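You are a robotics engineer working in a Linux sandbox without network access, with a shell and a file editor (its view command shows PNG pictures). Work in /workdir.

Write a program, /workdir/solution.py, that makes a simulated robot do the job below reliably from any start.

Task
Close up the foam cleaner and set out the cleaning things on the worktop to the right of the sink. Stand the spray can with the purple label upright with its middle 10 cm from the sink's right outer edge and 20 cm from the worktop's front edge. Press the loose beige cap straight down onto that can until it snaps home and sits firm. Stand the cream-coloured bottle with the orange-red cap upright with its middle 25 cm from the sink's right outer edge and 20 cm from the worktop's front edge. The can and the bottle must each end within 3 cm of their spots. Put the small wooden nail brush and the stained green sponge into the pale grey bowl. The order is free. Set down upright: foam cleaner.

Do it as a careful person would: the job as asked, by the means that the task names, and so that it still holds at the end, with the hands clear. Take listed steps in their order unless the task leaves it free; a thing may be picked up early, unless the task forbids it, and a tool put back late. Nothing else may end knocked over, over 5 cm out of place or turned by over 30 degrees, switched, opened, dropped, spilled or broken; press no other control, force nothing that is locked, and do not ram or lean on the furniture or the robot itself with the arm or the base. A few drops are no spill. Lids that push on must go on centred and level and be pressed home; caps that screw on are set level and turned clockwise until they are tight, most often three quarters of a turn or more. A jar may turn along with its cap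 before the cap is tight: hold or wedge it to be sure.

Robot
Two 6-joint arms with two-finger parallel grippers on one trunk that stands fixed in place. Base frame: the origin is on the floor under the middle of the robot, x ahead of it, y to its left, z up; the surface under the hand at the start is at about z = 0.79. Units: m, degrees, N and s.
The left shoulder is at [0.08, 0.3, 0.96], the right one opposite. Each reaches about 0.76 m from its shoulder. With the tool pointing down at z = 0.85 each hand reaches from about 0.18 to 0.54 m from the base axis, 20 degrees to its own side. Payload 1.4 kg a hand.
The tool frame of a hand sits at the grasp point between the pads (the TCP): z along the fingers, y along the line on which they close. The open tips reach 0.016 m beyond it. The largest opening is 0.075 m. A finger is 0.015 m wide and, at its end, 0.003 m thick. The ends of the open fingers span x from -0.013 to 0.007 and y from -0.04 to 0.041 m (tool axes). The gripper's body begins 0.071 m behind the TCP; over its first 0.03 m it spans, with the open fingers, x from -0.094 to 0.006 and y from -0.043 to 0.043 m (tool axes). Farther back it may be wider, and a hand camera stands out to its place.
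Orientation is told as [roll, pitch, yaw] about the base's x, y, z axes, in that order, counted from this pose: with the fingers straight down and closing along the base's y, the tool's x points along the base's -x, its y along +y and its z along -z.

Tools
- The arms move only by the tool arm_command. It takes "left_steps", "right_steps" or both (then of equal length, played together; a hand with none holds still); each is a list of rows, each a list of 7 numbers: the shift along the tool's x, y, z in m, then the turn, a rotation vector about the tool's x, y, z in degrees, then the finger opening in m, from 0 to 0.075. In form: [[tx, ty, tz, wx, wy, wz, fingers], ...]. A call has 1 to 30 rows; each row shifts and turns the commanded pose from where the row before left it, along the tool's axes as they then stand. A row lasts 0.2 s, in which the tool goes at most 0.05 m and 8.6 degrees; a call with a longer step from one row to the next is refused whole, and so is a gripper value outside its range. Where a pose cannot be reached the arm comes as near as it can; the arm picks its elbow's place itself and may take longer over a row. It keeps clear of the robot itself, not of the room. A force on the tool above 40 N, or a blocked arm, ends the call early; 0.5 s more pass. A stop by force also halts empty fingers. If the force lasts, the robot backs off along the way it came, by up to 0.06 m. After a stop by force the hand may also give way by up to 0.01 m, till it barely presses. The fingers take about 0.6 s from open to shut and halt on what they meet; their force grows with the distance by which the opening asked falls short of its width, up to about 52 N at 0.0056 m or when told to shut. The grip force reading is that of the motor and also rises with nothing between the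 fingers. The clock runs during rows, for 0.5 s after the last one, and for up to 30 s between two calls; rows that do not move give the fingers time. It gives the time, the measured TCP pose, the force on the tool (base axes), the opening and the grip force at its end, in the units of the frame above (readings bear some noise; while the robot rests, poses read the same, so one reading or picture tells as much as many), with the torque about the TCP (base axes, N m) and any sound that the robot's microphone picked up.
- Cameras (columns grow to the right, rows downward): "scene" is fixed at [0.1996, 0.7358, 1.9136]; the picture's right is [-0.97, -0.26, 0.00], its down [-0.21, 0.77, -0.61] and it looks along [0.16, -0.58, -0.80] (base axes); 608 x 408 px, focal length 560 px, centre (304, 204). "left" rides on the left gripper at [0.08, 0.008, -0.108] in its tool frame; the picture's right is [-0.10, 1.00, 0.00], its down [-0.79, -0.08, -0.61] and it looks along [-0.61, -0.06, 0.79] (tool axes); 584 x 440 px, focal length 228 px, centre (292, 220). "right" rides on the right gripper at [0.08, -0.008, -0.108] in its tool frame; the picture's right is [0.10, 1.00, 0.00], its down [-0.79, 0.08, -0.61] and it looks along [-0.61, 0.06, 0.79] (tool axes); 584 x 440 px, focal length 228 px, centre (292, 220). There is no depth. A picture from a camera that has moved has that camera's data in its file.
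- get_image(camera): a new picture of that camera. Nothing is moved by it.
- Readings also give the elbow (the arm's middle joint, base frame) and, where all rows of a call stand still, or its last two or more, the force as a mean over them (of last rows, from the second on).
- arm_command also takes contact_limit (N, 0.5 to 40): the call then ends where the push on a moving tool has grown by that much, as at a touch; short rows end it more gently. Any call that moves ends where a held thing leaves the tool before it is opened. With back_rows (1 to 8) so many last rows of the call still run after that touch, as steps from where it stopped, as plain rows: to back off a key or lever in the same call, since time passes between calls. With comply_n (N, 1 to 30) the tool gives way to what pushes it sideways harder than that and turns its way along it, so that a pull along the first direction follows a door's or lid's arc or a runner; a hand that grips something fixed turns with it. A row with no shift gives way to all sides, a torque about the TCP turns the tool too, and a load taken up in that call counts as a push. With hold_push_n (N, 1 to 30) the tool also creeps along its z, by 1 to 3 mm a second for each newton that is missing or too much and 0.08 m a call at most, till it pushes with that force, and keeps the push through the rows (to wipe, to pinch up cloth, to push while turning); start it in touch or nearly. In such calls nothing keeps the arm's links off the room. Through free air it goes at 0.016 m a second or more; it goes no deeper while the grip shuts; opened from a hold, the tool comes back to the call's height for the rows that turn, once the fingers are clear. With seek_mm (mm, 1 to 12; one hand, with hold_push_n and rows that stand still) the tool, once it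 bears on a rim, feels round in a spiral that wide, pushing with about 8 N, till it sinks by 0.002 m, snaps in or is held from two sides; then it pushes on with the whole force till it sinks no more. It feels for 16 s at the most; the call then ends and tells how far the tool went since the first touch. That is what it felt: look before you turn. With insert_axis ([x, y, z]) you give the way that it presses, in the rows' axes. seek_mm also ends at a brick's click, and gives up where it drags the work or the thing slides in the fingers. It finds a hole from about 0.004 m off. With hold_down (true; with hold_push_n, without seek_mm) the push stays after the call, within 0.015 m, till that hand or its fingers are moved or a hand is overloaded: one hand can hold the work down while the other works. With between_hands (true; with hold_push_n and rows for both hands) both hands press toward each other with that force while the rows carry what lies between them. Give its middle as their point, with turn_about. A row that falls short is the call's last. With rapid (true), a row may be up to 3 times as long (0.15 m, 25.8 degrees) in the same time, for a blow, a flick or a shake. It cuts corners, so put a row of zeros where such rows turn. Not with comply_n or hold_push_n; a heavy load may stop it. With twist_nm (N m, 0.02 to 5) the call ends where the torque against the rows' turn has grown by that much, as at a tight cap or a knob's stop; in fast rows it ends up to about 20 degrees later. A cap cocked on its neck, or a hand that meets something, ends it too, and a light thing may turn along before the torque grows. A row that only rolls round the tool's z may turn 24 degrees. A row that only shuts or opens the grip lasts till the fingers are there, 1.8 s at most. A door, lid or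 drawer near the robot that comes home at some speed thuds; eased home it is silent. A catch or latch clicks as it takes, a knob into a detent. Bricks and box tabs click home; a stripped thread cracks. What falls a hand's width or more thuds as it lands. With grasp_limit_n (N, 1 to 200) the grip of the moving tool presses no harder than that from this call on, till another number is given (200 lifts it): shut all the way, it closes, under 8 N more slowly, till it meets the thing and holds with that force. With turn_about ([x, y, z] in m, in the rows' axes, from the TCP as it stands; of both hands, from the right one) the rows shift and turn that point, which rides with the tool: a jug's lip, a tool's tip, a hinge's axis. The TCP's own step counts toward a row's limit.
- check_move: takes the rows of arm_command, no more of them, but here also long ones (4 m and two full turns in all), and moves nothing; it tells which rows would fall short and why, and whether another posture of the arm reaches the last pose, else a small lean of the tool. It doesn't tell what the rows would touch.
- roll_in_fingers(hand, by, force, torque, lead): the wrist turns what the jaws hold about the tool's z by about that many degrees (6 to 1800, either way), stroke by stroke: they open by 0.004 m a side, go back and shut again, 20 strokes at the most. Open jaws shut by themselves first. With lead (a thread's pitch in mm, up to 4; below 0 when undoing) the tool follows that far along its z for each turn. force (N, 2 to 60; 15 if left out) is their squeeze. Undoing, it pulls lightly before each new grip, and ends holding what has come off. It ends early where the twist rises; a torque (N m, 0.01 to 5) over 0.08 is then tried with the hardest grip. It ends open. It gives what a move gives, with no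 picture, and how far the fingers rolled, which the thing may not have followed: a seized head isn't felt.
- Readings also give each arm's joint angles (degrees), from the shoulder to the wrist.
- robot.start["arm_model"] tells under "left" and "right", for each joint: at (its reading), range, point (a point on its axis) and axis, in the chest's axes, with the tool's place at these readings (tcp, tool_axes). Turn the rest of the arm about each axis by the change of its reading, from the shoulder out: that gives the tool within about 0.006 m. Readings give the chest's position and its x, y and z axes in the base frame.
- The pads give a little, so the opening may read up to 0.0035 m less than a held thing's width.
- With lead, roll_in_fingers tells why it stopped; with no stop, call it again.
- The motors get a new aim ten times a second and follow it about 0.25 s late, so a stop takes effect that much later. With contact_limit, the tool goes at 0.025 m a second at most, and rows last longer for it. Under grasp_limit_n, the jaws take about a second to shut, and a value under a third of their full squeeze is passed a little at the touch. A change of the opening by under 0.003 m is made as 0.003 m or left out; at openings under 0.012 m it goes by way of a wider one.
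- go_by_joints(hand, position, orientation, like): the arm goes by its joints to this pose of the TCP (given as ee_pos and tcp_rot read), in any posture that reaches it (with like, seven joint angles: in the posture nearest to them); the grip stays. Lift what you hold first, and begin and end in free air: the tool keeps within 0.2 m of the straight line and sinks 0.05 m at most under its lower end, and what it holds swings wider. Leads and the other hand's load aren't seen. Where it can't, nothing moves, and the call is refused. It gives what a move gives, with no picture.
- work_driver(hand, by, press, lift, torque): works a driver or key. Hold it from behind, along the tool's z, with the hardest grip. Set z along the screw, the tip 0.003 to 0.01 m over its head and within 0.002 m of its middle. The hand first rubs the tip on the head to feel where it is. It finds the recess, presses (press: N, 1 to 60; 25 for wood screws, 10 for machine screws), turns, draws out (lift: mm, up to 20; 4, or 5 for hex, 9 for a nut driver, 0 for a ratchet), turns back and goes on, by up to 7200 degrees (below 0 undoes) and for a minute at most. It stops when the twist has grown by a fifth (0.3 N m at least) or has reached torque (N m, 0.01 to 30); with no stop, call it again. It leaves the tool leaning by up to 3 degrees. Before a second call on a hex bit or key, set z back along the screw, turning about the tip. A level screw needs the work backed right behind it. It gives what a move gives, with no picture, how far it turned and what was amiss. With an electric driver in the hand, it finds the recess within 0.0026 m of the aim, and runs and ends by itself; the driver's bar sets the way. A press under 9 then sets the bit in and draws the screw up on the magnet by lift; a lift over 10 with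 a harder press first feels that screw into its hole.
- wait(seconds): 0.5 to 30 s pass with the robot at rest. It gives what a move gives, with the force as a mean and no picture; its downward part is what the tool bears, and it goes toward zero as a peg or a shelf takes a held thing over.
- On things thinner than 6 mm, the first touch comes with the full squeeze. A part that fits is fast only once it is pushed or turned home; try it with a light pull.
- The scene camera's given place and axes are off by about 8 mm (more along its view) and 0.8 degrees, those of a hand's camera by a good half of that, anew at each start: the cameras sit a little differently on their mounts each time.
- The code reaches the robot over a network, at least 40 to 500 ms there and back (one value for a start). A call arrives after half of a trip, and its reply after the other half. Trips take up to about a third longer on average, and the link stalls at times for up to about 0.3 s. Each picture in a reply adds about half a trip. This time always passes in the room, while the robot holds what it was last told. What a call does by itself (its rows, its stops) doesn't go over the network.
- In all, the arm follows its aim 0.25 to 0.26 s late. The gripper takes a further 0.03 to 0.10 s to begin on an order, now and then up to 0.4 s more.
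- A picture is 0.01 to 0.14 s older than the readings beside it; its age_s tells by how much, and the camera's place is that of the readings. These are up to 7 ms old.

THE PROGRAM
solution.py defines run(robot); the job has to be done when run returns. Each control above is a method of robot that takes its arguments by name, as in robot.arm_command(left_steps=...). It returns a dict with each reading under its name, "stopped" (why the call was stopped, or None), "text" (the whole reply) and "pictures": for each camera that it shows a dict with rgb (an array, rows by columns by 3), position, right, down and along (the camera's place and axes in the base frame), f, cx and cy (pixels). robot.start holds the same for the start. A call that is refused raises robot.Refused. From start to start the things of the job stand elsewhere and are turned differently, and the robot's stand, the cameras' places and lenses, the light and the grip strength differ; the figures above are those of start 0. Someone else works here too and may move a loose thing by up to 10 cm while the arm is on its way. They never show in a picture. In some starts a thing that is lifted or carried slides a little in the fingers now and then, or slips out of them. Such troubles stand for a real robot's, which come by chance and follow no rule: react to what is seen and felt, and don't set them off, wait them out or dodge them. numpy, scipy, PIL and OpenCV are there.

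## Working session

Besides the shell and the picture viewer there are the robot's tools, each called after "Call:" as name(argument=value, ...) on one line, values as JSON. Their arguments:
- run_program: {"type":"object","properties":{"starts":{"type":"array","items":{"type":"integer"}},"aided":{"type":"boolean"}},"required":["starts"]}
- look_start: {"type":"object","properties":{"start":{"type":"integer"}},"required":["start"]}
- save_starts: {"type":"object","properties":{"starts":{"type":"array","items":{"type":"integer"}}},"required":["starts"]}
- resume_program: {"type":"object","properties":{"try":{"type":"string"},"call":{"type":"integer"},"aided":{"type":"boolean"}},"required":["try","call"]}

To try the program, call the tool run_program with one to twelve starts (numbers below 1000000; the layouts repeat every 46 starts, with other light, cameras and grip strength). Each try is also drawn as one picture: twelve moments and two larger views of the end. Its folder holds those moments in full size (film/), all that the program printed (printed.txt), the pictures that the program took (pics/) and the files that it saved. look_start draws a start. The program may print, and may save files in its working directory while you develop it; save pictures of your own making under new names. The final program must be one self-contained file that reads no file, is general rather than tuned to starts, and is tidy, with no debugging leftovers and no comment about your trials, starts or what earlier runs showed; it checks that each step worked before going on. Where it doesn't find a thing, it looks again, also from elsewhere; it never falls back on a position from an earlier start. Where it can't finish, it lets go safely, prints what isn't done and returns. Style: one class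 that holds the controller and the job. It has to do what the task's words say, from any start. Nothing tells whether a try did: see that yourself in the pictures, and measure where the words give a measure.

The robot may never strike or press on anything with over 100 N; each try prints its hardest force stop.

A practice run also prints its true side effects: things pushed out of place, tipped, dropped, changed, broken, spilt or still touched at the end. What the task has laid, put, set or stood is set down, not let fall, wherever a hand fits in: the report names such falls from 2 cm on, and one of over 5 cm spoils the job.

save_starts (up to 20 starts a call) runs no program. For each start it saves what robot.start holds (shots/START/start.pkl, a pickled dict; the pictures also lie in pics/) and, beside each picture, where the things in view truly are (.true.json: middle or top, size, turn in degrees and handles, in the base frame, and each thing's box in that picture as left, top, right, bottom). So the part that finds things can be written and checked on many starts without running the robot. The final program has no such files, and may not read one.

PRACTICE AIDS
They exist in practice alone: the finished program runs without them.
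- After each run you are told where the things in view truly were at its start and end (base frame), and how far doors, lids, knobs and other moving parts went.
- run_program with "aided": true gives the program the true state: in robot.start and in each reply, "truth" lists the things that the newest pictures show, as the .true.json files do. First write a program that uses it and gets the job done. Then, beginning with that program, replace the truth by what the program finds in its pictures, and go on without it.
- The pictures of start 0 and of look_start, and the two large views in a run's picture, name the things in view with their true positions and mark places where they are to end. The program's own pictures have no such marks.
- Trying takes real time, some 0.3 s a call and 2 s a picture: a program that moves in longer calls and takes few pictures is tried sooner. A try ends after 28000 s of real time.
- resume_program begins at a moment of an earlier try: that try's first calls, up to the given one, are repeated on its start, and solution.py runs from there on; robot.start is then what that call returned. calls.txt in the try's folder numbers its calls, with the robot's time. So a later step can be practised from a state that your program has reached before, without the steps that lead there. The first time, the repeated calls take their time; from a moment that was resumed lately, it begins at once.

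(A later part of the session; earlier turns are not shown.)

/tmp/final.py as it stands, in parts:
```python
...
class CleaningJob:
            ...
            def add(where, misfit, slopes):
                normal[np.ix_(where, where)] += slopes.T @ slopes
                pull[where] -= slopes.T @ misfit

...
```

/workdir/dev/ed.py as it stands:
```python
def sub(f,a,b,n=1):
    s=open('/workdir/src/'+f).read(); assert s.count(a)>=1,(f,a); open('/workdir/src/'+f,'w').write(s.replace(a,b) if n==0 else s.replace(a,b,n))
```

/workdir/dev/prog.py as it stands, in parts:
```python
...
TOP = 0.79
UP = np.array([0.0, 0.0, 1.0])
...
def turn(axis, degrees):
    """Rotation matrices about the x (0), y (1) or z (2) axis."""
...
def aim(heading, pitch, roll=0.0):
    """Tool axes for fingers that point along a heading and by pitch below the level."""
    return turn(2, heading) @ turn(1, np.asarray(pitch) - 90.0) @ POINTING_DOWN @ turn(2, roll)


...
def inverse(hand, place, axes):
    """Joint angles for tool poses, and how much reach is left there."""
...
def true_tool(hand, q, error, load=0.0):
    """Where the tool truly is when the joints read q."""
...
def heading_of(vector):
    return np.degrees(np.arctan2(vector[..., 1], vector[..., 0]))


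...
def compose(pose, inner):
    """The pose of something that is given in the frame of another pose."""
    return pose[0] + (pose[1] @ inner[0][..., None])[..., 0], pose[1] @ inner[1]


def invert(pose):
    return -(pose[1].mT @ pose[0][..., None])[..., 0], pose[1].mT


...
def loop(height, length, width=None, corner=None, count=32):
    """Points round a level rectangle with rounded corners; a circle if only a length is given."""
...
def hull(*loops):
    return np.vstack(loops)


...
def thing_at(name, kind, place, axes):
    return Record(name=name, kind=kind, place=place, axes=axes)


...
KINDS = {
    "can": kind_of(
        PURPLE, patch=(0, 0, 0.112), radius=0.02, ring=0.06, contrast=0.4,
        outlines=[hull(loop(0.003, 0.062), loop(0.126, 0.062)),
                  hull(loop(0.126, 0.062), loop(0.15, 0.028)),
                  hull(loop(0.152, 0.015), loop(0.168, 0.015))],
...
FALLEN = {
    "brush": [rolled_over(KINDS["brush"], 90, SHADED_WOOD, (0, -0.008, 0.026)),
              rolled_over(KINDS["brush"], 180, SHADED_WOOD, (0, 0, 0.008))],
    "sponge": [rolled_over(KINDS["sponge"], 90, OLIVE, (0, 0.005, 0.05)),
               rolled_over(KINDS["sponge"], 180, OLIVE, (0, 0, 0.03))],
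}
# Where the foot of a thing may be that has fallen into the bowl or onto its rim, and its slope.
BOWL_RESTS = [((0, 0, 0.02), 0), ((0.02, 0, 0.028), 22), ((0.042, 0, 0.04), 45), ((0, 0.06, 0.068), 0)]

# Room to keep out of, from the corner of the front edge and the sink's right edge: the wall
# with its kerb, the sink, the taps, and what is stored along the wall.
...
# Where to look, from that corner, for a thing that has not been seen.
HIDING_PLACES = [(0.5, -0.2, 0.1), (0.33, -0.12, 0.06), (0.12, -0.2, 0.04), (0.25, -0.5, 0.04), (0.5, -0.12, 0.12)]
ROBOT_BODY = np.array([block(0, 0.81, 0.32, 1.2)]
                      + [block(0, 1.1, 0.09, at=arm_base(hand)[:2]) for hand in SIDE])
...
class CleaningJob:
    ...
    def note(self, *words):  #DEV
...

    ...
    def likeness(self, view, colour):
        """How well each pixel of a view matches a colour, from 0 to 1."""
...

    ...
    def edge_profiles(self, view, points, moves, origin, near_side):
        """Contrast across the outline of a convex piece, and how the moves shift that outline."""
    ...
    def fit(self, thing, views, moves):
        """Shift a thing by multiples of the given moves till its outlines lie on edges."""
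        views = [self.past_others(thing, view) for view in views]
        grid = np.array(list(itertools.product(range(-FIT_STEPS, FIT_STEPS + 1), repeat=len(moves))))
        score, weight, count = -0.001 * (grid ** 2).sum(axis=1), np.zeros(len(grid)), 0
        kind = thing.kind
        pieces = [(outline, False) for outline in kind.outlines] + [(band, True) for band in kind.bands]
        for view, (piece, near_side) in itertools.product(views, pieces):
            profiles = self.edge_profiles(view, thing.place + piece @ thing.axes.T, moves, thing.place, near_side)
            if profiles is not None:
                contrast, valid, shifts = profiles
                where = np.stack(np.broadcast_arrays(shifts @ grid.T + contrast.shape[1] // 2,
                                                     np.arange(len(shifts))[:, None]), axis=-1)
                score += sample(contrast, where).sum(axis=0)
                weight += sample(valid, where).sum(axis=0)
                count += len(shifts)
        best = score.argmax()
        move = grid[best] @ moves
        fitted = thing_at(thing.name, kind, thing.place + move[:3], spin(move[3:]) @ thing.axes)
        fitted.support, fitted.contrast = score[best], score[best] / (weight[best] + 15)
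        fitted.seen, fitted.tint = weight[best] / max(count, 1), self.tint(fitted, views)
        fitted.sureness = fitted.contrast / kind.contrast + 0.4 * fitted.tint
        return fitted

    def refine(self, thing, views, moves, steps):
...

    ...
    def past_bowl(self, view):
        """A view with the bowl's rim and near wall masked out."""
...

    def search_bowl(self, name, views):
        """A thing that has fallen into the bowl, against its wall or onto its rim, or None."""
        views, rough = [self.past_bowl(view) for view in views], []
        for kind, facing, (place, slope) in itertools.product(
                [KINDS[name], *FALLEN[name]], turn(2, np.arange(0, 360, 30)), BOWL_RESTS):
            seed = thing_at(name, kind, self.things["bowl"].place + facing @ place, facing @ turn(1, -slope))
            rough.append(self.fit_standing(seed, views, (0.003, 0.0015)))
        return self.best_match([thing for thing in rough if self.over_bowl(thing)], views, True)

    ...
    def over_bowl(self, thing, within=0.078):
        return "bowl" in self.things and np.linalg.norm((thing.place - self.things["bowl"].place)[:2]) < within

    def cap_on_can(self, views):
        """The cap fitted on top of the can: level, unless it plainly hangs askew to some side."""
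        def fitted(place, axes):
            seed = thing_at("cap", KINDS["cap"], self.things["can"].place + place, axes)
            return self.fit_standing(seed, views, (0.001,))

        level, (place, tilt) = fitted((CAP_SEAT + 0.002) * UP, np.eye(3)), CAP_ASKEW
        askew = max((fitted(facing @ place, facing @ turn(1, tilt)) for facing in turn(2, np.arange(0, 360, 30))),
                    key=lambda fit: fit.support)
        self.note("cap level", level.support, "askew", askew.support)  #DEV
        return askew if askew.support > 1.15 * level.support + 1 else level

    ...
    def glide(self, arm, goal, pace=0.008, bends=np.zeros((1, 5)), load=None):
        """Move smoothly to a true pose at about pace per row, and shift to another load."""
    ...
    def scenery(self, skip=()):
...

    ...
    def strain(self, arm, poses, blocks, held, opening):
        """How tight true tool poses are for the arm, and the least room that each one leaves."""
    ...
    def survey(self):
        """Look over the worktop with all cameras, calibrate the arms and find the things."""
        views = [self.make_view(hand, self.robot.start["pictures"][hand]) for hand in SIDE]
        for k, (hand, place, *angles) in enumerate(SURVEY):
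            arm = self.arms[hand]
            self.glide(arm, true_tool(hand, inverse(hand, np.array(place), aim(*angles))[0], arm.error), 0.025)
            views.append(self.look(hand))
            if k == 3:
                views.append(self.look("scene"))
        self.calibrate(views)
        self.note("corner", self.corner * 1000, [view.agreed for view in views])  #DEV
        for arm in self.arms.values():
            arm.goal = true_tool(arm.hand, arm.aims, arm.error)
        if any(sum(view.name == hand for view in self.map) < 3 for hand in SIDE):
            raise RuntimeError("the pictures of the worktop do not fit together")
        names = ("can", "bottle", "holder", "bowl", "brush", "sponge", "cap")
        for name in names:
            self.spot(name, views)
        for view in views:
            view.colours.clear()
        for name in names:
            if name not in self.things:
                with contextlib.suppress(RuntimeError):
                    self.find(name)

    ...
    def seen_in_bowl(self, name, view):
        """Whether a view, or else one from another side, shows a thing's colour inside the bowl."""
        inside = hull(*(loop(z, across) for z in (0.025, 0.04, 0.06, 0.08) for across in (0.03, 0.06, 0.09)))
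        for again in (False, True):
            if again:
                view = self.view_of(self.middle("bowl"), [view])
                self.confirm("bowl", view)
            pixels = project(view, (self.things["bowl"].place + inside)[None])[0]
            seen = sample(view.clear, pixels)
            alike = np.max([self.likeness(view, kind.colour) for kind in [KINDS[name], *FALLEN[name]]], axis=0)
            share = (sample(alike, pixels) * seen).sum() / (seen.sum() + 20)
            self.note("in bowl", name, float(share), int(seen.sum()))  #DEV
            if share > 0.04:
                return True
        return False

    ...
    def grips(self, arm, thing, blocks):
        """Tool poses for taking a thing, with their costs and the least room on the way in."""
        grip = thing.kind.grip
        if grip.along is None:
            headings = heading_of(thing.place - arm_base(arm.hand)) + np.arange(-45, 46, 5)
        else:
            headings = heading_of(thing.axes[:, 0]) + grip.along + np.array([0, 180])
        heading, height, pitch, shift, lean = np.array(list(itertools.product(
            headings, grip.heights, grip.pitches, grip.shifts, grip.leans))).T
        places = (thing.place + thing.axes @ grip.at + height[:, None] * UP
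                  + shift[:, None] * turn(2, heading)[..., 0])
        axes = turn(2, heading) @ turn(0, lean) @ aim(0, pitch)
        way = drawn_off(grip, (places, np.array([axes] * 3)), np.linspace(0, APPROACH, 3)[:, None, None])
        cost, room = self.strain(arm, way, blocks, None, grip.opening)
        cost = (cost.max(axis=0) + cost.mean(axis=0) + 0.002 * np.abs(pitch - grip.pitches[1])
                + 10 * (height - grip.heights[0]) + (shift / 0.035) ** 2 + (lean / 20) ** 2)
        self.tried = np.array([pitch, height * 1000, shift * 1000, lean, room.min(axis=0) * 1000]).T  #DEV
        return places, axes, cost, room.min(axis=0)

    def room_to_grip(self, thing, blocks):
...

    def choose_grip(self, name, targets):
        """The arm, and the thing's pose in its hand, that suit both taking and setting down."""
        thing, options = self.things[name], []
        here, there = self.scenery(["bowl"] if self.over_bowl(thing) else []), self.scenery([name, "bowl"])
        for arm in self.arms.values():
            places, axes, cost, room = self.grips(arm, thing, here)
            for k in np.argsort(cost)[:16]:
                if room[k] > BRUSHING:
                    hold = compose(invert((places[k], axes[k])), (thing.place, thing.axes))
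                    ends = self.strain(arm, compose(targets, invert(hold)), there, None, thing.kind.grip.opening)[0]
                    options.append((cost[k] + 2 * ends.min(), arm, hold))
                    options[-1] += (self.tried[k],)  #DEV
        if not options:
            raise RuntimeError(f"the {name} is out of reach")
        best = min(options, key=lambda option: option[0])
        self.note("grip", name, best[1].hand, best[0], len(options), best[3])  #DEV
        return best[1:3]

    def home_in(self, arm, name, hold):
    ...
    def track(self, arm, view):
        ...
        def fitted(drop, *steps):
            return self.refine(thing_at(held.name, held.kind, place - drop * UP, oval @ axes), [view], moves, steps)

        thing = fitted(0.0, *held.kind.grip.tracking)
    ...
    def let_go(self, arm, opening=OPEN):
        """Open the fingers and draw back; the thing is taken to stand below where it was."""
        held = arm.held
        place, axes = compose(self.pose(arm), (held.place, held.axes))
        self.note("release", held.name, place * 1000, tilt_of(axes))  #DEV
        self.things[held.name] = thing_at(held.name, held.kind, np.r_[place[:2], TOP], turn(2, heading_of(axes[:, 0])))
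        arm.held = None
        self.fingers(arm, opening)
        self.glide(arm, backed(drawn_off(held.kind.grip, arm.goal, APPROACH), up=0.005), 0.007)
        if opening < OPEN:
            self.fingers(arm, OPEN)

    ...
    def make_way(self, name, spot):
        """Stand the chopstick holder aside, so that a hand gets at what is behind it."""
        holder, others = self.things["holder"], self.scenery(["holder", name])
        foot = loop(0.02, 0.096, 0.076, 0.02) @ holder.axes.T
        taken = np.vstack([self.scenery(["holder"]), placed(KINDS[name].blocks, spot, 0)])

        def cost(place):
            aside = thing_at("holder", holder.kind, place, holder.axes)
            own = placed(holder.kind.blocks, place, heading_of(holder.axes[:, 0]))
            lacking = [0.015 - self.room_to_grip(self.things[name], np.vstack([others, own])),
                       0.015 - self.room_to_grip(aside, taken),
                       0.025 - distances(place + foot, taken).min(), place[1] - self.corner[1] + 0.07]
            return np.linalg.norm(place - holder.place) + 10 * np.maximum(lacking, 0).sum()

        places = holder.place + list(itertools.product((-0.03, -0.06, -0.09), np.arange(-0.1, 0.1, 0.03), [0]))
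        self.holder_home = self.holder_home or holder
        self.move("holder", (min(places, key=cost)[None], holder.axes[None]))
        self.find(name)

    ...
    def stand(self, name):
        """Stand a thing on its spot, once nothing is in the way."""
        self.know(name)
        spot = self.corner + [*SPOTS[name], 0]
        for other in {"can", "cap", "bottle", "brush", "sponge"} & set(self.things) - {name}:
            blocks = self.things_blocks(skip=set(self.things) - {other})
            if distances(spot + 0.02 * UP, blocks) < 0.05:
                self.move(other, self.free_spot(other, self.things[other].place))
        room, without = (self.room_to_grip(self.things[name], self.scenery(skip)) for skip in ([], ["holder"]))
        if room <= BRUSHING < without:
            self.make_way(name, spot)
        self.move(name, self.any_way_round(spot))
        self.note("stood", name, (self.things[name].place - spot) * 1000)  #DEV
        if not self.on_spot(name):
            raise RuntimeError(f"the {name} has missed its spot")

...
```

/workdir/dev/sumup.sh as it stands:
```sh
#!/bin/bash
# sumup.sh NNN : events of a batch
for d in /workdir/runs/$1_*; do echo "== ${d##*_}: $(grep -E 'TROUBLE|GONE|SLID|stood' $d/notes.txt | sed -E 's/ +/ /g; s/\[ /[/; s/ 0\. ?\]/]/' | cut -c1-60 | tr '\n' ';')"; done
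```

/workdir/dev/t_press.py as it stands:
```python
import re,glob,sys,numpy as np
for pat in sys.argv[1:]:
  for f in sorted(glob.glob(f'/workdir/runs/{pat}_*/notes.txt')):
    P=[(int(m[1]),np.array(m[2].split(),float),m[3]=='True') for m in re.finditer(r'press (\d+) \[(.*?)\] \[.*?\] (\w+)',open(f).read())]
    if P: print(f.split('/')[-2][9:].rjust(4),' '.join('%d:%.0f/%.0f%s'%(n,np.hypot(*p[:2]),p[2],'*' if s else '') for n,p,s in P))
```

```bash
cd /workdir; python3 - <<'EOF'
import ast,re,collections
src=open('/tmp/final.py').read()
t=ast.parse(src)
names=[]
for n in t.body:
    if isinstance(n,ast.FunctionDef): names.append(n.name)
    elif isinstance(n,ast.Assign):
        for tg in n.targets:
            for x in ast.walk(tg):
                if isinstance(x,ast.Name): names.append(x.id)
    elif isinstance(n,ast.ClassDef):
        for m in n.body:
            if isinstance(m,ast.FunctionDef): names.append(m.name)
for nm in names:
    c=len(re.findall(r'\b'+nm+r'\b',src))
    if c<2: print('unused',nm)
# attributes stored but never loaded
st=set();ld=set()
for x in ast.walk(t):
    if isinstance(x,ast.Attribute):
        (st if isinstance(x.ctx,ast.Store) else ld).add(x.attr)
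print(st-ld)
# unused locals/params
for f in ast.walk(t):
    if isinstance(f,ast.FunctionDef):
        s=set(a.arg for a in f.args.args); l=set()
        for x in ast.walk(f):
            if isinstance(x,ast.Name):
                (l if isinstance(x.ctx,ast.Load) else s).add(x.id)
        u=s-l-{'_','self'}
        if u: print(f.name,u)
EOF
```

```text
unused __init__
unused run
{'angle'}
```

```bash
cd /workdir/dev; PYTHONPATH=. python3 - <<'EOF'
from ed import sub
sub('16_kinds.py','''HIDING_PLACES = [(0.5, -0.2, 0.1), (0.33, -0.12, 0.06), (0.12, -0.2, 0.04), (0.25, -0.5, 0.04), (0.5, -0.12, 0.12)]''',
'''HIDING_PLACES = [(0.5, -0.2, 0.1), (0.33, -0.12, 0.06), (0.12, -0.2, 0.04), (0.25, -0.5, 0.04),
                 (0.5, -0.12, 0.12)]''')
sub('45_things.py','''            profiles = self.edge_profiles(view, thing.place + piece @ thing.axes.T, moves, thing.place, near_side)
''','''            points = thing.place + piece @ thing.axes.T
            profiles = self.edge_profiles(view, points, moves, thing.place, near_side)
''')
sub('45_things.py','''        return "bowl" in self.things and np.linalg.norm((thing.place - self.things["bowl"].place)[:2]) < within
''','''        bowl = self.things.get("bowl")
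        return bowl is not None and np.linalg.norm((thing.place - bowl.place)[:2]) < within
''')
sub('45_things.py','''        askew = max((fitted(facing @ place, facing @ turn(1, tilt)) for facing in turn(2, np.arange(0, 360, 30))),
                    key=lambda fit: fit.support)
''','''        askew = max((fitted(facing @ place, facing @ turn(1, tilt)) for facing in ALL_ROUND),
                    key=lambda fit: fit.support)
''')
sub('45_things.py','''        for kind, facing, (place, slope) in itertools.product(
                [KINDS[name], *FALLEN[name]], turn(2, np.arange(0, 360, 30)), BOWL_RESTS):
''','''        for kind, facing, (place, slope) in itertools.product(all_kinds(name), ALL_ROUND, BOWL_RESTS):
''')
sub('16_kinds.py','''BOWL_RESTS = [((0, 0, 0.02), 0), ((0.02, 0, 0.028), 22), ((0.042, 0, 0.04), 45), ((0, 0.06, 0.068), 0)]
''','''BOWL_RESTS = [((0, 0, 0.02), 0), ((0.02, 0, 0.028), 22), ((0.042, 0, 0.04), 45), ((0, 0.06, 0.068), 0)]
ALL_ROUND = turn(2, np.arange(0, 360, 30))
''')
sub('45_things.py','itertools.product(all_kinds(name), ALL_ROUND, BOWL_RESTS):','itertools.product(kinds, ALL_ROUND, BOWL_RESTS):')
sub('45_things.py','''        views, rough = [self.past_bowl(view) for view in views], []
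''','''        views, kinds, rough = [self.past_bowl(view) for view in views], [KINDS[name], *FALLEN[name]], []
''')
sub('55_find.py','''            arm = self.arms[hand]
            self.glide(arm, true_tool(hand, inverse(hand, np.array(place), aim(*angles))[0], arm.error), 0.025)
''','''            arm, q = self.arms[hand], inverse(hand, np.array(place), aim(*angles))[0]
            self.glide(arm, true_tool(hand, q, arm.error), 0.025)
''')
sub('55_find.py','''        inside = hull(*(loop(z, across) for z in (0.025, 0.04, 0.06, 0.08) for across in (0.03, 0.06, 0.09)))
''','''        inside = hull(*itertools.starmap(loop, itertools.product((0.025, 0.04, 0.06, 0.08), (0.03, 0.06, 0.09))))
''') if False else None
sub('55_find.py','''        for again in (False, True):
''','''        colours = [kind.colour for kind in [KINDS[name], *FALLEN[name]]]
        for again in (False, True):
''')
sub('55_find.py','''            alike = np.max([self.likeness(view, kind.colour) for kind in [KINDS[name], *FALLEN[name]]], axis=0)
''','''            alike = np.max([self.likeness(view, colour) for colour in colours], axis=0)
''')
sub('60_hand.py','''                    ends = self.strain(arm, compose(targets, invert(hold)), there, None, thing.kind.grip.opening)[0]
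                    options.append((cost[k] + 2 * ends.min(), arm, hold))
                    options[-1] += (self.tried[k],)  #DEV
''','''                    ends = compose(targets, invert(hold))
                    at_end = self.strain(arm, ends, there, None, thing.kind.grip.opening)[0].min()
                    options.append((cost[k] + 2 * at_end, arm, hold))
''')
sub('60_hand.py','''        best = min(options, key=lambda option: option[0])
        self.note("grip", name, best[1].hand, best[0], len(options), best[3])  #DEV
        return best[1:3]
''','''        _, arm, hold = min(options, key=lambda option: option[0])
        self.note("grip", name, arm.hand, _, len(options))  #DEV
        return arm, hold
''')
sub('60_hand.py','''        self.tried = np.array([pitch, height * 1000, shift * 1000, lean, room.min(axis=0) * 1000]).T  #DEV
''','')
sub('60_hand.py','''            return self.refine(thing_at(held.name, held.kind, place - drop * UP, oval @ axes), [view], moves, steps)
''','''            seed = thing_at(held.name, held.kind, place - drop * UP, oval @ axes)
            return self.refine(seed, [view], moves, steps)
''')
sub('60_hand.py','''        self.things[held.name] = thing_at(held.name, held.kind, np.r_[place[:2], TOP], turn(2, heading_of(axes[:, 0])))
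''','''        standing = np.r_[place[:2], TOP], turn(2, heading_of(axes[:, 0]))
        self.things[held.name] = thing_at(held.name, held.kind, *standing)
''')
sub('70_job.py','''        places = holder.place + list(itertools.product((-0.03, -0.06, -0.09), np.arange(-0.1, 0.1, 0.03), [0]))
''','''        shifts = itertools.product((-0.03, -0.06, -0.09), np.arange(-0.1, 0.1, 0.03), [0])
        places = holder.place + list(shifts)
''')
sub('70_job.py','''        room, without = (self.room_to_grip(self.things[name], self.scenery(skip)) for skip in ([], ["holder"]))
''','''        room = self.room_to_grip(self.things[name], self.scenery())
        without = self.room_to_grip(self.things[name], self.scenery(["holder"]))
''')
EOF
cd /workdir; bash dev/build.sh; python3 -m py_compile solution.py && echo ok; grep -v '#DEV$' dev/prog.py | awk 'length>110' | wc -l; diff -r src dev/src_v5 | grep -c '^<'; free -m; du -sh runs
```

```text
ok
0
28
               total        used        free      shared  buff/cache   available
Mem:            3984         381        3498          13         341        3603
Swap:              0           0           0
9.4G	runs
```

Call:
run_program(starts=[110,111,112,113,114,115,116,117,118,119])

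```text
start 110: the program ran to its end; ended at 359 s after 187 calls; force stops 0; side effects: none; picture: runs/028_start110/film.png
truly, at the start (base frame, m): foam cleaner can middle [0.662, 0.079, 0.865], turned -1.0 degrees; sink-side worktop top [0.44, -0.06, 0.79], turned -90.0 degrees; cream cleaner bottle middle [0.737, 0.039, 0.911], turned -98.0 degrees; nail brush middle [0.325, -0.262, 0.807], turned 154.0 degrees; cleaning bowl middle [0.495, -0.355, 0.824], turned 110.0 degrees; old scouring sponge middle [0.35, -0.15, 0.808]; used sediment cartridge middle [0.456, 0.35, 0.729], turned -89.0 degrees; used granular carbon cartridge middle [0.488, 0.295, 0.726], turned -90.0 degrees; used sediment cartridge middle [0.464, 0.207, 0.727], turned -90.0 degrees; used carbon block cartridge middle [0.527, 0.235, 0.725], turned -80.0 degrees; dish cloth middle [0.598, 0.461, 0.745], its own corners [[0.54, 0.498, 0.755], [0.653, 0.495, 0.754], [0.654, 0.45, 0.657], [0.542, 0.442, 0.657]], 25% lying open; foam can cap middle [0.35, 0.02, 0.813], turned -90.0 degrees; chopstick middle [0.65, -0.075, 0.905], turned -90.0 degrees; chopstick middle [0.664, -0.076, 0.905], turned -90.0 degrees; used filter membrane middle [0.587, 0.425, 0.622], turned -90.0 degrees; foam can button middle [0.662, 0.079, 0.951], slid to -0.0 (shut 0.0, open 0.003)
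truly, at the end (base frame, m): foam cleaner can middle [0.467, 0.014, 0.865], turned -40.0 degrees; cream cleaner bottle middle [0.479, -0.149, 0.911], turned -105.0 degrees; nail brush middle [0.491, -0.361, 0.826], turned 154.0 degrees; cleaning bowl middle [0.495, -0.355, 0.824], turned 110.0 degrees; old scouring sponge middle [0.503, -0.342, 0.857]
truly, parts that move: foam can button slides from 0 (shut) to 3 (open) mm: -0 at the start, -0 to -0 on the way, -0 at the end; top drawer slides from 0 (shut) to 400 (open) mm: 0 at the start, 0 to 0 on the way, 0 at the end; tank cupboard door turns from 0 (shut) to 110 (open) degrees: 0 at the start, 0 to 0 on the way, 0 at the end; drinking tap lever turns from 0 (shut) to 90 (open) degrees: 90 at the start, 90 to 90 on the way, 90 at the end

start 111: the program ran to its end; ended at 311 s after 165 calls; force stops 0; side effects: none; picture: runs/028_start111/film.png
truly, at the start (base frame, m): foam cleaner can middle [0.637, -0.033, 0.865], turned -125.0 degrees; sink-side worktop top [0.44, -0.16, 0.79], turned -90.0 degrees; cream cleaner bottle middle [0.737, -0.061, 0.911], turned -98.0 degrees; nail brush middle [0.334, -0.364, 0.807], turned 60.0 degrees; cleaning bowl middle [0.489, -0.442, 0.824], turned -105.0 degrees; old scouring sponge middle [0.35, -0.25, 0.808]; used sediment cartridge middle [0.456, 0.25, 0.729], turned -89.0 degrees; used granular carbon cartridge middle [0.488, 0.195, 0.726], turned -90.0 degrees; foam can cap middle [0.35, -0.08, 0.813], turned -90.0 degrees; dish cloth middle [0.598, 0.361, 0.745], its own corners [[0.54, 0.398, 0.755], [0.653, 0.395, 0.754], [0.654, 0.35, 0.657], [0.542, 0.342, 0.657]], 25% lying open; used sediment cartridge middle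 [0.464, 0.107, 0.727], turned -90.0 degrees; used carbon block cartridge middle [0.527, 0.135, 0.725], turned -80.0 degrees; chopstick middle [0.65, -0.175, 0.905], turned -90.0 degrees; chopstick middle [0.664, -0.176, 0.905], turned -90.0 degrees; chopstick middle [0.678, -0.177, 0.904], turned -90.0 degrees; chopstick holder middle [0.674, -0.149, 0.865], turned -94.0 degrees
truly, at the end (base frame, m): foam cleaner can middle [0.47, -0.091, 0.865], turned -98.0 degrees; cream cleaner bottle middle [0.47, -0.241, 0.911], turned -97.0 degrees; nail brush middle [0.487, -0.438, 0.826], turned 49.0 degrees; cleaning bowl middle [0.491, -0.443, 0.824], turned -105.0 degrees; old scouring sponge middle [0.505, -0.455, 0.856]; cream cleaner bottle cap middle [0.47, -0.241, 1.026], turned -97.0 degrees
truly, parts that move: foam can button slides from 0 (shut) to 3 (open) mm: -0 at the start, -0 to -0 on the way, -0 at the end; mixer lever turns from 0 (shut) to 28 (open) degrees: 0 at the start, 0 to 0 on the way, 0 at the end; mixer spout turns from 0 (shut) to 80 (open) degrees: 0 at the start, 0 to 0 on the way, 0 at the end; tank cupboard door turns from 0 (shut) to 110 (open) degrees: 0 at the start, 0 to 0 on the way, 0 at the end; drinking tap lever turns from 0 (shut) to 90 (open) degrees: 90 at the start, 90 to 90 on the way, 90 at the end

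start 112: the program ran to its end; ended at 399 s after 192 calls; force stops 0; side effects: none; picture: runs/028_start112/film.png
truly, at the start (base frame, m): foam cleaner can middle [0.645, 0.079, 0.865], turned 81.0 degrees; sink-side worktop top [0.44, -0.06, 0.79], turned -90.0 degrees; cream cleaner bottle middle [0.737, 0.039, 0.911], turned -98.0 degrees; nail brush middle [0.346, -0.355, 0.807], turned -160.0 degrees; cleaning bowl middle [0.599, -0.296, 0.824], turned 90.0 degrees; old scouring sponge middle [0.35, -0.15, 0.808]; used sediment cartridge middle [0.456, 0.35, 0.729], turned -89.0 degrees; used granular carbon cartridge middle [0.488, 0.295, 0.726], turned -90.0 degrees; used sediment cartridge middle [0.464, 0.207, 0.727], turned -90.0 degrees; used carbon block cartridge middle [0.527, 0.235, 0.725], turned -80.0 degrees; dish cloth middle [0.598, 0.461, 0.745], its own corners [[0.54, 0.498, 0.755], [0.653, 0.495, 0.754], [0.654, 0.45, 0.657], [0.542, 0.442, 0.657]], 25% lying open; foam can cap middle [0.35, 0.02, 0.813], turned -90.0 degrees; chopstick middle [0.65, -0.075, 0.905], turned -90.0 degrees; foam can button middle [0.645, 0.079, 0.951], slid to -0.0 (shut 0.0, open 0.003); chopstick middle [0.664, -0.076, 0.905], turned -90.0 degrees; mixer heat knob middle [0.715, 0.446, 0.846], turned to -0.0 degrees (shut 0.0, open 96.0)
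truly, at the end (base frame, m): foam cleaner can middle [0.473, 0.01, 0.865], turned 48.0 degrees; cream cleaner bottle middle [0.472, -0.141, 0.911], turned -102.0 degrees; nail brush middle [0.6, -0.306, 0.826], turned -170.0 degrees; cleaning bowl middle [0.599, -0.296, 0.824], turned 90.0 degrees; old scouring sponge middle [0.596, -0.28, 0.855]; used sediment cartridge middle [0.456, 0.35, 0.729], turned -89.0 degrees
truly, parts that move: foam can button slides from 0 (shut) to 3 (open) mm: -0 at the start, -0 to -0 on the way, -0 at the end; mixer heat knob turns from 0 (shut) to 96 (open) degrees: -0 at the start, -0 to -0 on the way, -0 at the end; top drawer slides from 0 (shut) to 400 (open) mm: 0 at the start, 0 to 0 on the way, 0 at the end; drinking tap lever turns from 0 (shut) to 90 (open) degrees: 90 at the start, 90 to 90 on the way, 90 at the end
A try to stand the bottle on its spot has failed: stopped in row 1 (left hand): the held thing left the tool.

start 113: the program ran to its end; ended at 326 s after 170 calls; force stops 0; side effects: none; picture: runs/028_start113/film.png
truly, at the start (base frame, m): foam cleaner can middle [0.616, 0.063, 0.865], turned -62.0 degrees; sink-side worktop top [0.44, -0.06, 0.79], turned -90.0 degrees; cream cleaner bottle middle [0.737, 0.039, 0.911], turned -98.0 degrees; nail brush middle [0.334, -0.38, 0.807], turned 67.0 degrees; cleaning bowl middle [0.548, -0.319, 0.824], turned 170.0 degrees; old scouring sponge middle [0.35, -0.15, 0.808]; used sediment cartridge middle [0.456, 0.35, 0.729], turned -89.0 degrees; used granular carbon cartridge middle [0.488, 0.295, 0.726], turned -90.0 degrees; used sediment cartridge middle [0.464, 0.207, 0.727], turned -90.0 degrees; used carbon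 block cartridge middle [0.527, 0.235, 0.725], turned -80.0 degrees; dish cloth middle [0.598, 0.461, 0.745], its own corners [[0.54, 0.498, 0.755], [0.653, 0.495, 0.754], [0.654, 0.45, 0.657], [0.542, 0.442, 0.657]], 25% lying open; foam can cap middle [0.35, 0.02, 0.813], turned -90.0 degrees; foam can button middle [0.616, 0.063, 0.951], slid to -0.0 (shut 0.0, open 0.003); chopstick middle [0.65, -0.075, 0.905], turned -90.0 degrees; chopstick middle [0.664, -0.076, 0.905], turned -90.0 degrees; used filter membrane middle [0.587, 0.425, 0.622], turned -90.0 degrees
truly, at the end (base frame, m): foam cleaner can middle [0.473, 0.007, 0.865], turned -51.0 degrees; cream cleaner bottle middle [0.473, -0.144, 0.912], turned -97.0 degrees; nail brush middle [0.543, -0.319, 0.825], turned 61.0 degrees; cleaning bowl middle [0.548, -0.319, 0.824], turned 170.0 degrees; old scouring sponge middle [0.559, -0.325, 0.857]
truly, parts that move: foam can button slides from 0 (shut) to 3 (open) mm: -0 at the start, -0 to -0 on the way, -0 at the end; tank cupboard door turns from 0 (shut) to 110 (open) degrees: 0 at the start, 0 to 0 on the way, 0 at the end; drinking tap lever turns from 0 (shut) to 90 (open) degrees: 90 at the start, 90 to 90 on the way, 90 at the end

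start 114: the program ran to its end; ended at 376 s after 170 calls; force stops 0; side effects: none; picture: runs/028_start114/film.png
truly, at the start (base frame, m): foam cleaner can middle [0.647, 0.078, 0.865], turned -136.0 degrees; sink-side worktop top [0.44, -0.06, 0.79], turned -90.0 degrees; cream cleaner bottle middle [0.737, 0.039, 0.911], turned -98.0 degrees; nail brush middle [0.383, -0.385, 0.807], turned 88.0 degrees; cleaning bowl middle [0.617, -0.32, 0.824], turned -102.0 degrees; old scouring sponge middle [0.35, -0.15, 0.808]; used sediment cartridge middle [0.456, 0.35, 0.729], turned -89.0 degrees; used granular carbon cartridge middle [0.488, 0.295, 0.726], turned -90.0 degrees; used sediment cartridge middle [0.464, 0.207, 0.727], turned -90.0 degrees; used carbon block cartridge middle [0.527, 0.235, 0.725], turned -80.0 degrees; dish cloth middle [0.598, 0.461, 0.745], its own corners [[0.54, 0.498, 0.755], [0.653, 0.495, 0.754], [0.654, 0.45, 0.657], [0.542, 0.442, 0.657]], 25% lying open; foam can cap middle [0.35, 0.02, 0.813], turned -90.0 degrees; chopstick middle [0.65, -0.075, 0.905], turned -90.0 degrees; foam can button middle [0.647, 0.078, 0.951], slid to -0.0 (shut 0.0, open 0.003); chopstick middle [0.664, -0.076, 0.905], turned -90.0 degrees; used filter membrane middle [0.587, 0.425, 0.622], turned -90.0 degrees
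truly, at the end (base frame, m): foam cleaner can middle [0.465, 0.011, 0.865], turned -172.0 degrees; cream cleaner bottle middle [0.464, -0.138, 0.911], turned -100.0 degrees; nail brush middle [0.613, -0.325, 0.826], turned 152.0 degrees; cleaning bowl middle [0.617, -0.32, 0.824], turned -102.0 degrees; old scouring sponge middle [0.624, -0.308, 0.857]
truly, parts that move: foam can button slides from 0 (shut) to 3 (open) mm: -0 at the start, -0 to -0 on the way, -0 at the end; top drawer slides from 0 (shut) to 400 (open) mm: 0 at the start, 0 to 0 on the way, 0 at the end; drinking tap lever turns from 0 (shut) to 90 (open) degrees: 90 at the start, 90 to 90 on the way, 90 at the end; tank cupboard door turns from 0 (shut) to 110 (open) degrees: 0 at the start, 0 to 0 on the way, 0 at the end

start 115: the program ran to its end; ended at 313 s after 172 calls; force stops 0; side effects: none; picture: runs/028_start115/film.png
truly, at the start (base frame, m): foam cleaner can middle [0.511, 0.052, 0.865], turned 126.0 degrees; sink-side worktop top [0.39, -0.01, 0.79], turned -90.0 degrees; cream cleaner bottle middle [0.687, 0.089, 0.911], turned -98.0 degrees; nail brush middle [0.363, -0.354, 0.807], turned -110.0 degrees; cleaning bowl middle [0.553, -0.262, 0.824], turned -81.0 degrees; old scouring sponge middle [0.3, -0.1, 0.808]; used sediment cartridge middle [0.414, 0.257, 0.727], turned -90.0 degrees; used granular carbon cartridge middle [0.438, 0.345, 0.726], turned -90.0 degrees; used carbon block cartridge middle [0.477, 0.285, 0.725], turned -80.0 degrees; used sediment cartridge middle [0.406, 0.4, 0.729], turned -89.0 degrees; foam can cap middle [0.3, 0.07, 0.813], turned -90.0 degrees; dish cloth middle [0.548, 0.511, 0.745], its own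 corners [[0.49, 0.548, 0.755], [0.603, 0.545, 0.754], [0.604, 0.5, 0.657], [0.492, 0.492, 0.657]], 25% lying open; mixer lever middle [0.666, 0.462, 0.876], turned to 0.0 degrees (shut 0.0, open 28.0); top drawer middle [0.439, -0.472, 0.627], slid to 0.0 (shut 0.0, open 0.4); pre-filter housing middle [0.72, -0.31, 0.928], turned -90.0 degrees; drinking tap lever middle [0.701, 0.193, 0.829], turned to 90.0 degrees (shut 0.0, open 90.0)
truly, at the end (base frame, m): cream cleaner bottle middle [0.427, -0.097, 0.912], turned -99.0 degrees; nail brush middle [0.548, -0.26, 0.826], turned -121.0 degrees; cleaning bowl middle [0.553, -0.262, 0.824], turned -81.0 degrees; used sediment cartridge middle [0.406, 0.4, 0.729], turned -89.0 degrees; used granular carbon cartridge middle [0.438, 0.345, 0.726], turned -90.0 degrees; dish cloth middle [0.548, 0.511, 0.745], its own corners [[0.49, 0.548, 0.755], [0.603, 0.545, 0.754], [0.604, 0.5, 0.657], [0.492, 0.492, 0.657]], 25% lying open; bottle brush middle [0.35, -0.9, 0.822], turned -90.0 degrees; used sediment cartridge middle [0.414, 0.257, 0.727], turned -90.0 degrees
truly, parts that move: mixer lever turns from 0 (shut) to 28 (open) degrees: 0 at the start, 0 to 0 on the way, 0 at the end; top drawer slides from 0 (shut) to 400 (open) mm: 0 at the start, 0 to 0 on the way, 0 at the end; drinking tap lever turns from 0 (shut) to 90 (open) degrees: 90 at the start, 90 to 90 on the way, 90 at the end; foam can button slides from 0 (shut) to 3 (open) mm: -0 at the start, -0 to -0 on the way, -0 at the end; middle drawer slides from 0 (shut) to 400 (open) mm: 0 at the start, 0 to 0 on the way, 0 at the end

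start 116: the program ran to its end; ended at 336 s after 162 calls; force stops 0; side effects: none; picture: runs/028_start116/film.png
truly, at the start (base frame, m): foam cleaner can middle [0.624, -0.037, 0.865], turned 89.0 degrees; sink-side worktop top [0.44, -0.16, 0.79], turned -90.0 degrees; cream cleaner bottle middle [0.737, -0.061, 0.911], turned -98.0 degrees; nail brush middle [0.422, -0.498, 0.807], turned 68.0 degrees; cleaning bowl middle [0.581, -0.436, 0.824], turned -43.0 degrees; old scouring sponge middle [0.35, -0.25, 0.808]; used sediment cartridge middle [0.456, 0.25, 0.729], turned -89.0 degrees; used granular carbon cartridge middle [0.488, 0.195, 0.726], turned -90.0 degrees; foam can cap middle [0.35, -0.08, 0.813], turned -90.0 degrees; dish cloth middle [0.598, 0.361, 0.745], its own corners [[0.54, 0.398, 0.755], [0.653, 0.395, 0.754], [0.654, 0.35, 0.657], [0.542, 0.342, 0.657]], 25% lying open; used sediment cartridge middle [0.464, 0.107, 0.727], turned -90.0 degrees; used carbon block cartridge middle [0.527, 0.135, 0.725], turned -80.0 degrees; chopstick middle [0.65, -0.175, 0.905], turned -90.0 degrees; chopstick middle [0.664, -0.176, 0.905], turned -90.0 degrees; chopstick middle [0.678, -0.177, 0.904], turned -90.0 degrees; mixer lever middle [0.716, 0.312, 0.876], turned to 0.0 degrees (shut 0.0, open 28.0)
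truly, at the end (base frame, m): foam cleaner can middle [0.466, -0.089, 0.865], turned 96.0 degrees; sink-side worktop top [0.44, -0.16, 0.79], turned -90.0 degrees; cream cleaner bottle middle [0.469, -0.239, 0.911], turned -94.0 degrees; nail brush middle [0.576, -0.442, 0.825], turned 133.0 degrees; cleaning bowl middle [0.577, -0.439, 0.824], turned -35.0 degrees; old scouring sponge middle [0.588, -0.428, 0.858]; cream cleaner bottle cap middle [0.469, -0.239, 1.026], turned -94.0 degrees
truly, parts that move: mixer lever turns from 0 (shut) to 28 (open) degrees: 0 at the start, 0 to 0 on the way, 0 at the end; foam can button slides from 0 (shut) to 3 (open) mm: -0 at the start, -0 to -0 on the way, -0 at the end; mixer spout turns from 0 (shut) to 80 (open) degrees: 0 at the start, 0 to 0 on the way, 0 at the end; top drawer slides from 0 (shut) to 400 (open) mm: 0 at the start, 0 to 0 on the way, 0 at the end; middle drawer slides from 0 (shut) to 400 (open) mm: 0 at the start, 0 to 0 on the way, 0 at the end; drinking tap lever turns from 0 (shut) to 90 (open) degrees: 90 at the start, 90 to 90 on the way, 90 at the end

start 117: the program ran to its end; ended at 319 s after 169 calls; force stops 0; side effects: none; picture: runs/028_start117/film.png
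truly, at the start (base frame, m): foam cleaner can middle [0.575, 0.093, 0.865], turned -60.0 degrees; sink-side worktop top [0.44, 0.04, 0.79], turned -90.0 degrees; cream cleaner bottle middle [0.737, 0.139, 0.911], turned -98.0 degrees; nail brush middle [0.319, -0.208, 0.807], turned -84.0 degrees; cleaning bowl middle [0.47, -0.349, 0.824], turned 58.0 degrees; old scouring sponge middle [0.35, -0.05, 0.808]; used sediment cartridge middle [0.464, 0.307, 0.727], turned -90.0 degrees; foam can cap middle [0.35, 0.12, 0.813], turned -90.0 degrees; used granular carbon cartridge middle [0.488, 0.395, 0.726], turned -90.0 degrees; used carbon block cartridge middle [0.527, 0.335, 0.725], turned -80.0 degrees; used sediment cartridge middle [0.456, 0.45, 0.729], turned -89.0 degrees; foam can button middle [0.575, 0.093, 0.951], slid to -0.0 (shut 0.0, open 0.003); adjustable spanner middle [0.68, -0.48, 0.798], turned -78.0 degrees; dish cloth middle [0.598, 0.561, 0.745], its own corners [[0.54, 0.598, 0.755], [0.653, 0.595, 0.754], [0.654, 0.55, 0.657], [0.542, 0.542, 0.657]], 25% lying open; drinking tap lever middle [0.751, 0.243, 0.829], turned to 90.0 degrees (shut 0.0, open 90.0); chopstick holder middle [0.674, 0.051, 0.865], turned -94.0 degrees
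truly, at the end (base frame, m): foam cleaner can middle [0.47, 0.117, 0.865], turned -59.0 degrees; cream cleaner bottle middle [0.468, -0.026, 0.911], turned -104.0 degrees; nail brush middle [0.466, -0.349, 0.825], turned -92.0 degrees; cleaning bowl middle [0.47, -0.349, 0.824], turned 58.0 degrees; old scouring sponge middle [0.484, -0.349, 0.858]; bottle brush middle [0.4, -0.85, 0.822], turned -90.0 degrees
truly, parts that move: foam can button slides from 0 (shut) to 3 (open) mm: -0 at the start, -0 to -0 on the way, -0 at the end; drinking tap lever turns from 0 (shut) to 90 (open) degrees: 90 at the start, 90 to 90 on the way, 90 at the end; top drawer slides from 0 (shut) to 400 (open) mm: 0 at the start, 0 to 0 on the way, 0 at the end; tank cupboard door turns from 0 (shut) to 110 (open) degrees: 0 at the start, 0 to 0 on the way, 0 at the end

start 118: the program ran to its end; ended at 334 s after 168 calls; force stops 0; side effects: none; picture: runs/028_start118/film.png
truly, at the start (base frame, m): foam cleaner can middle [0.572, -0.071, 0.865], turned -21.0 degrees; sink-side worktop top [0.44, -0.16, 0.79], turned -90.0 degrees; cream cleaner bottle middle [0.737, -0.061, 0.911], turned -98.0 degrees; nail brush middle [0.353, -0.477, 0.807], turned 128.0 degrees; cleaning bowl middle [0.499, -0.471, 0.824], turned -87.0 degrees; old scouring sponge middle [0.35, -0.25, 0.808]; used sediment cartridge middle [0.456, 0.25, 0.729], turned -89.0 degrees; used granular carbon cartridge middle [0.488, 0.195, 0.726], turned -90.0 degrees; foam can cap middle [0.35, -0.08, 0.813], turned -90.0 degrees; dish cloth middle [0.598, 0.361, 0.745], its own corners [[0.54, 0.398, 0.755], [0.653, 0.395, 0.754], [0.654, 0.35, 0.657], [0.542, 0.342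, 0.657]], 25% lying open; used sediment cartridge middle [0.464, 0.107, 0.727], turned -90.0 degrees; used carbon block cartridge middle [0.527, 0.135, 0.725], turned -80.0 degrees; chopstick middle [0.65, -0.175, 0.905], turned -90.0 degrees; chopstick middle [0.664, -0.176, 0.905], turned -90.0 degrees; foam can button middle [0.572, -0.071, 0.951], slid to -0.0 (shut 0.0, open 0.003); chopstick middle [0.678, -0.177, 0.904], turned -90.0 degrees
truly, at the end (base frame, m): foam cleaner can middle [0.47, -0.09, 0.865], turned -7.0 degrees; cream cleaner bottle middle [0.472, -0.242, 0.911], turned -93.0 degrees; nail brush middle [0.493, -0.477, 0.826], turned 132.0 degrees; cleaning bowl middle [0.499, -0.471, 0.824], turned -87.0 degrees; old scouring sponge middle [0.511, -0.461, 0.857]; cream cleaner bottle cap middle [0.472, -0.242, 1.026], turned -93.0 degrees
truly, parts that move: foam can button slides from 0 (shut) to 3 (open) mm: -0 at the start, -0 to -0 on the way, -0 at the end; mixer lever turns from 0 (shut) to 28 (open) degrees: 0 at the start, 0 to 0 on the way, 0 at the end; mixer spout turns from 0 (shut) to 80 (open) degrees: 0 at the start, 0 to 0 on the way, 0 at the end; top drawer slides from 0 (shut) to 400 (open) mm: 0 at the start, 0 to 0 on the way, 0 at the end; middle drawer slides from 0 (shut) to 400 (open) mm: 0 at the start, 0 to 0 on the way, 0 at the end; drinking tap lever turns from 0 (shut) to 90 (open) degrees: 90 at the start, 90 to 90 on the way, 90 at the end

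start 119: the program ran to its end; ended at 356 s after 178 calls; force stops 0; side effects: none; picture: runs/028_start119/film.png
truly, at the start (base frame, m): foam cleaner can middle [0.643, 0.079, 0.865], turned 159.0 degrees; sink-side worktop top [0.44, -0.06, 0.79], turned -90.0 degrees; cream cleaner bottle middle [0.737, 0.039, 0.911], turned -98.0 degrees; nail brush middle [0.371, -0.381, 0.807], turned 0.0 degrees; cleaning bowl middle [0.532, -0.335, 0.824], turned 99.0 degrees; old scouring sponge middle [0.35, -0.15, 0.808]; used sediment cartridge middle [0.456, 0.35, 0.729], turned -89.0 degrees; used granular carbon cartridge middle [0.488, 0.295, 0.726], turned -90.0 degrees; used sediment cartridge middle [0.464, 0.207, 0.727], turned -90.0 degrees; used carbon block cartridge middle [0.527, 0.235, 0.725], turned -80.0 degrees; foam can cap middle [0.35, 0.02, 0.813], turned -90.0 degrees; dish cloth middle [0.598, 0.461, 0.745], its own corners [[0.54, 0.498, 0.755], [0.653, 0.495, 0.754], [0.654, 0.45, 0.657], [0.542, 0.442, 0.657]], 25% lying open; foam can button middle [0.643, 0.079, 0.951], slid to -0.0 (shut 0.0, open 0.003); chopstick middle [0.65, -0.075, 0.905], turned -90.0 degrees; chopstick middle [0.664, -0.076, 0.905], turned -90.0 degrees; top drawer middle [0.489, -0.522, 0.627], slid to 0.0 (shut 0.0, open 0.4)
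truly, at the end (base frame, m): foam cleaner can middle [0.468, 0.012, 0.865], turned 125.0 degrees; sink-side worktop top [0.44, -0.06, 0.79], turned -90.0 degrees; cream cleaner bottle middle [0.47, -0.139, 0.911], turned -100.0 degrees; nail brush middle [0.532, -0.344, 0.826], turned 0.0 degrees; cleaning bowl middle [0.532, -0.335, 0.824], turned 99.0 degrees; old scouring sponge middle [0.532, -0.319, 0.855]
truly, parts that move: foam can button slides from 0 (shut) to 3 (open) mm: -0 at the start, -0 to -0 on the way, -0 at the end; top drawer slides from 0 (shut) to 400 (open) mm: 0 at the start, 0 to 0 on the way, 0 at the end; mixer lever turns from 0 (shut) to 28 (open) degrees: 0 at the start, 0 to 0 on the way, 0 at the end; middle drawer slides from 0 (shut) to 400 (open) mm: 0 at the start, 0 to 0 on the way, 0 at the end; drinking tap lever turns from 0 (shut) to 90 (open) degrees: 90 at the start, 90 to 90 on the way, 90 at the end
```

```bash
cd /workdir; bash dev/sumup.sh 028; python3 dev/t_press.py 028; ls runs/028_start112 runs/028_start112/film; grep -n -A40 TROUBLE runs/028_start112/notes.txt | grep -v -E 'settle|locate' | head -40; grep -B14 TROUBLE runs/028_start112/notes.txt | grep -v -E 'locate'
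```

```text
== start110: 107|31 stood can [-0. -0.2];179|47 stood bottle [6.7 -10.3];
== start111: 34|15 SLID;94|31 stood can [-0.7 0.7];158|47 stood bottle [-0.6 0.4];
== start112: 101|31 stood can [3.7 -2.];153|45 SLID;156|45 TROUBLE stopped in row 1 (left hand): the held thing ;184|54 stood bottle [-2.6 -0.8];
== start113: 97|31 stood can [2.3 -1.3];162|47 stood bottle [2. -2.5];
== start114: 101|31 stood can [-2. 1.];162|48 stood bottle [-5.9 3.6];
== start115: 98|31 stood can [-0.9 0.4];164|47 stood bottle [-0.7 -3.6];
== start116: 96|31 stood can [0.4 0.8];155|47 stood bottle [-3.2 0.5];
== start117: 101|31 stood can [3.3 3.8];161|47 stood bottle [-2.8 10.7];
== start118: 93|31 stood can [1.7 0.9];161|47 stood bottle [1.1 -2.6];
== start119: 95|31 stood can [-1.1 -0.1];170|48 stood bottle [-3. 2.2];
 110 3:2/2* 7:2/2* 11:1/3* 15:3/4*
 111 3:1/0* 7:2/0* 11:2/1* 15:3/2*
 112 3:1/2 7:0/3 11:0/3* 15:0/3*
 113 3:0/-0 7:1/-0 11:1/-1* 15:1/-1*
 114 3:1/1 7:1/2 11:2/2* 15:2/2*
 115 3:1/-0 7:1/-1 11:2/-1* 15:2/-1*
 116 3:2/2* 7:2/2* 11:2/3* 15:2/3*
 117 3:1/1* 7:2/2* 11:2/3* 15:2/3*
 118 3:2/1* 7:2/2* 11:3/2* 15:3/3*
 119 3:1/0 7:2/0 11:3/-0* 15:3/0*
runs/028_start112:
calls.txt
film
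film.png
log.pkl
notes.txt
pics
printed.txt
solution.py
views.pkl

runs/028_start112/film:
00_0s.png
01_22s.png
02_66s.png
03_92s.png
04_118s.png
05_133s.png
06_167s.png
07_199s.png
08_246s.png
09_292s.png
10_329s.png
11_399s.png
159:156|45 TROUBLE stopped in row 1 (left hand): the held thing left the tool
160-156|45 release bottle [801.8  12.9 842.8] 14.42
161-159|46 search bottle [735.  36. 790.] 79.88 0.00 0.23 0.41 0.78 1.39
162-159|46 travel left [ 636.6   65.9 1103. ] room [40.9 23.8 23.8]
164-161|47 search bottle [738.  39. 790.] -108.12 0.00 0.23 0.48 0.98 1.65
165-162|48 grip bottle left 0.72 17
166-162|48 travel left [ 663.4   67.7 1022.2] room [23.8 23.8 56.9]
168-165|49 recheck bottle [-2.5  2.5  0. ] 0.41 0.91 1.43
171-167|50 recheck bottle [0. 0. 0.] 0.39 0.68 1.29
175-170|51 recheck bottle [-0.4 -2.9  0. ] 0.38 0.30 1.12
177-172|51 gripped bottle 30.20 42.10
178-173|51   lifted [  0.    0.6 -14. ] [0.6, 0.1, -4.8]
179-174|52 held bottle 30.20 [ 0.  -0.   0.3] 17.00 0.27 slid [ 1.1 -0.4  0.1] 1.77 16.59 0.27
180-174|52 travel left [ 476.  -139.  1031.7] room [ 4.4  4.4 39. ]
181-176|53 held bottle 30.20 [ 2.1 -0.9 -0.9] 17.40 0.27 slid [ 2.1 -0.9 -0.9] 0.73 17.40 0.27
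184-179|53   lower 5.00 0.65 [0.5, 0.9, -1.0]
185-180|53 release bottle [ 476.9 -140.8  789.3] 0.19
187-184|54 recheck bottle [-3.5  1.   0. ] 0.37 0.92 1.35
188-184|54 stood bottle [-2.6 -0.8  0. ]
189-184|54 travel left [379.1  38.  983. ] room [53.9 42.1 61. ]
191-186|55 recheck can [-2.5  0.   0. ] 0.36 0.96 1.28
192-186|55 travel left [ 397.4  -70.5 1103. ] room [59.1 52.9 99. ]
194-188|56 recheck bottle [ 6.5 -3.   0. ] 0.44 0.92 1.53
195-188|56 travel left [ 210.  520. 1030.] room [103.4  48.3  48.3]
196-189|56 travel right [ 529.2 -309.9  960.8] room [49.1 49.1 78.1]
198-191|57 recheck bowl [0. 0. 0.] 0.33 0.47 1.21
199-191|57 in bowl sponge 0.48 384
144|42 recheck bottle [-3.5  1.   0. ] 0.40 0.86 1.41
145|42   settle [-0.9 -0.6  2.6  0.2 -0.  -0. ]
146|43 recheck bottle [ 1.9 -0.4  0. ] 0.40 0.65 1.32
147|43   settle [-0.5  0.2  3.8  0.1 -0.1  0.2]
148|43   settle [-0.4 -0.4 -0.2  0.2  0.3 -0.2]
149|44 recheck bottle [1. 0. 0.] 0.38 0.22 1.10
150|44   settle [-0.1 -0.7 -1.2  0.1  0.1 -0.1]
151|44 gripped bottle 30.60 42.10
152|44   lifted [ 1.3 -0.5 -6.6] [-0.9, -1.0, -5.1]
153|45 held bottle 31.70 [ 0.7 -0.4  2.2] 2.63 0.04 slid [ 23.6 -13.8 -19.2] 6.25 22.89 0.29
153|45 SLID
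153|45 travel left [ 476.1 -139.1 1052.6] room [-27.1 -27.1  39. ]
156|45 TROUBLE stopped in row 1 (left hand): the held thing left the tool
```

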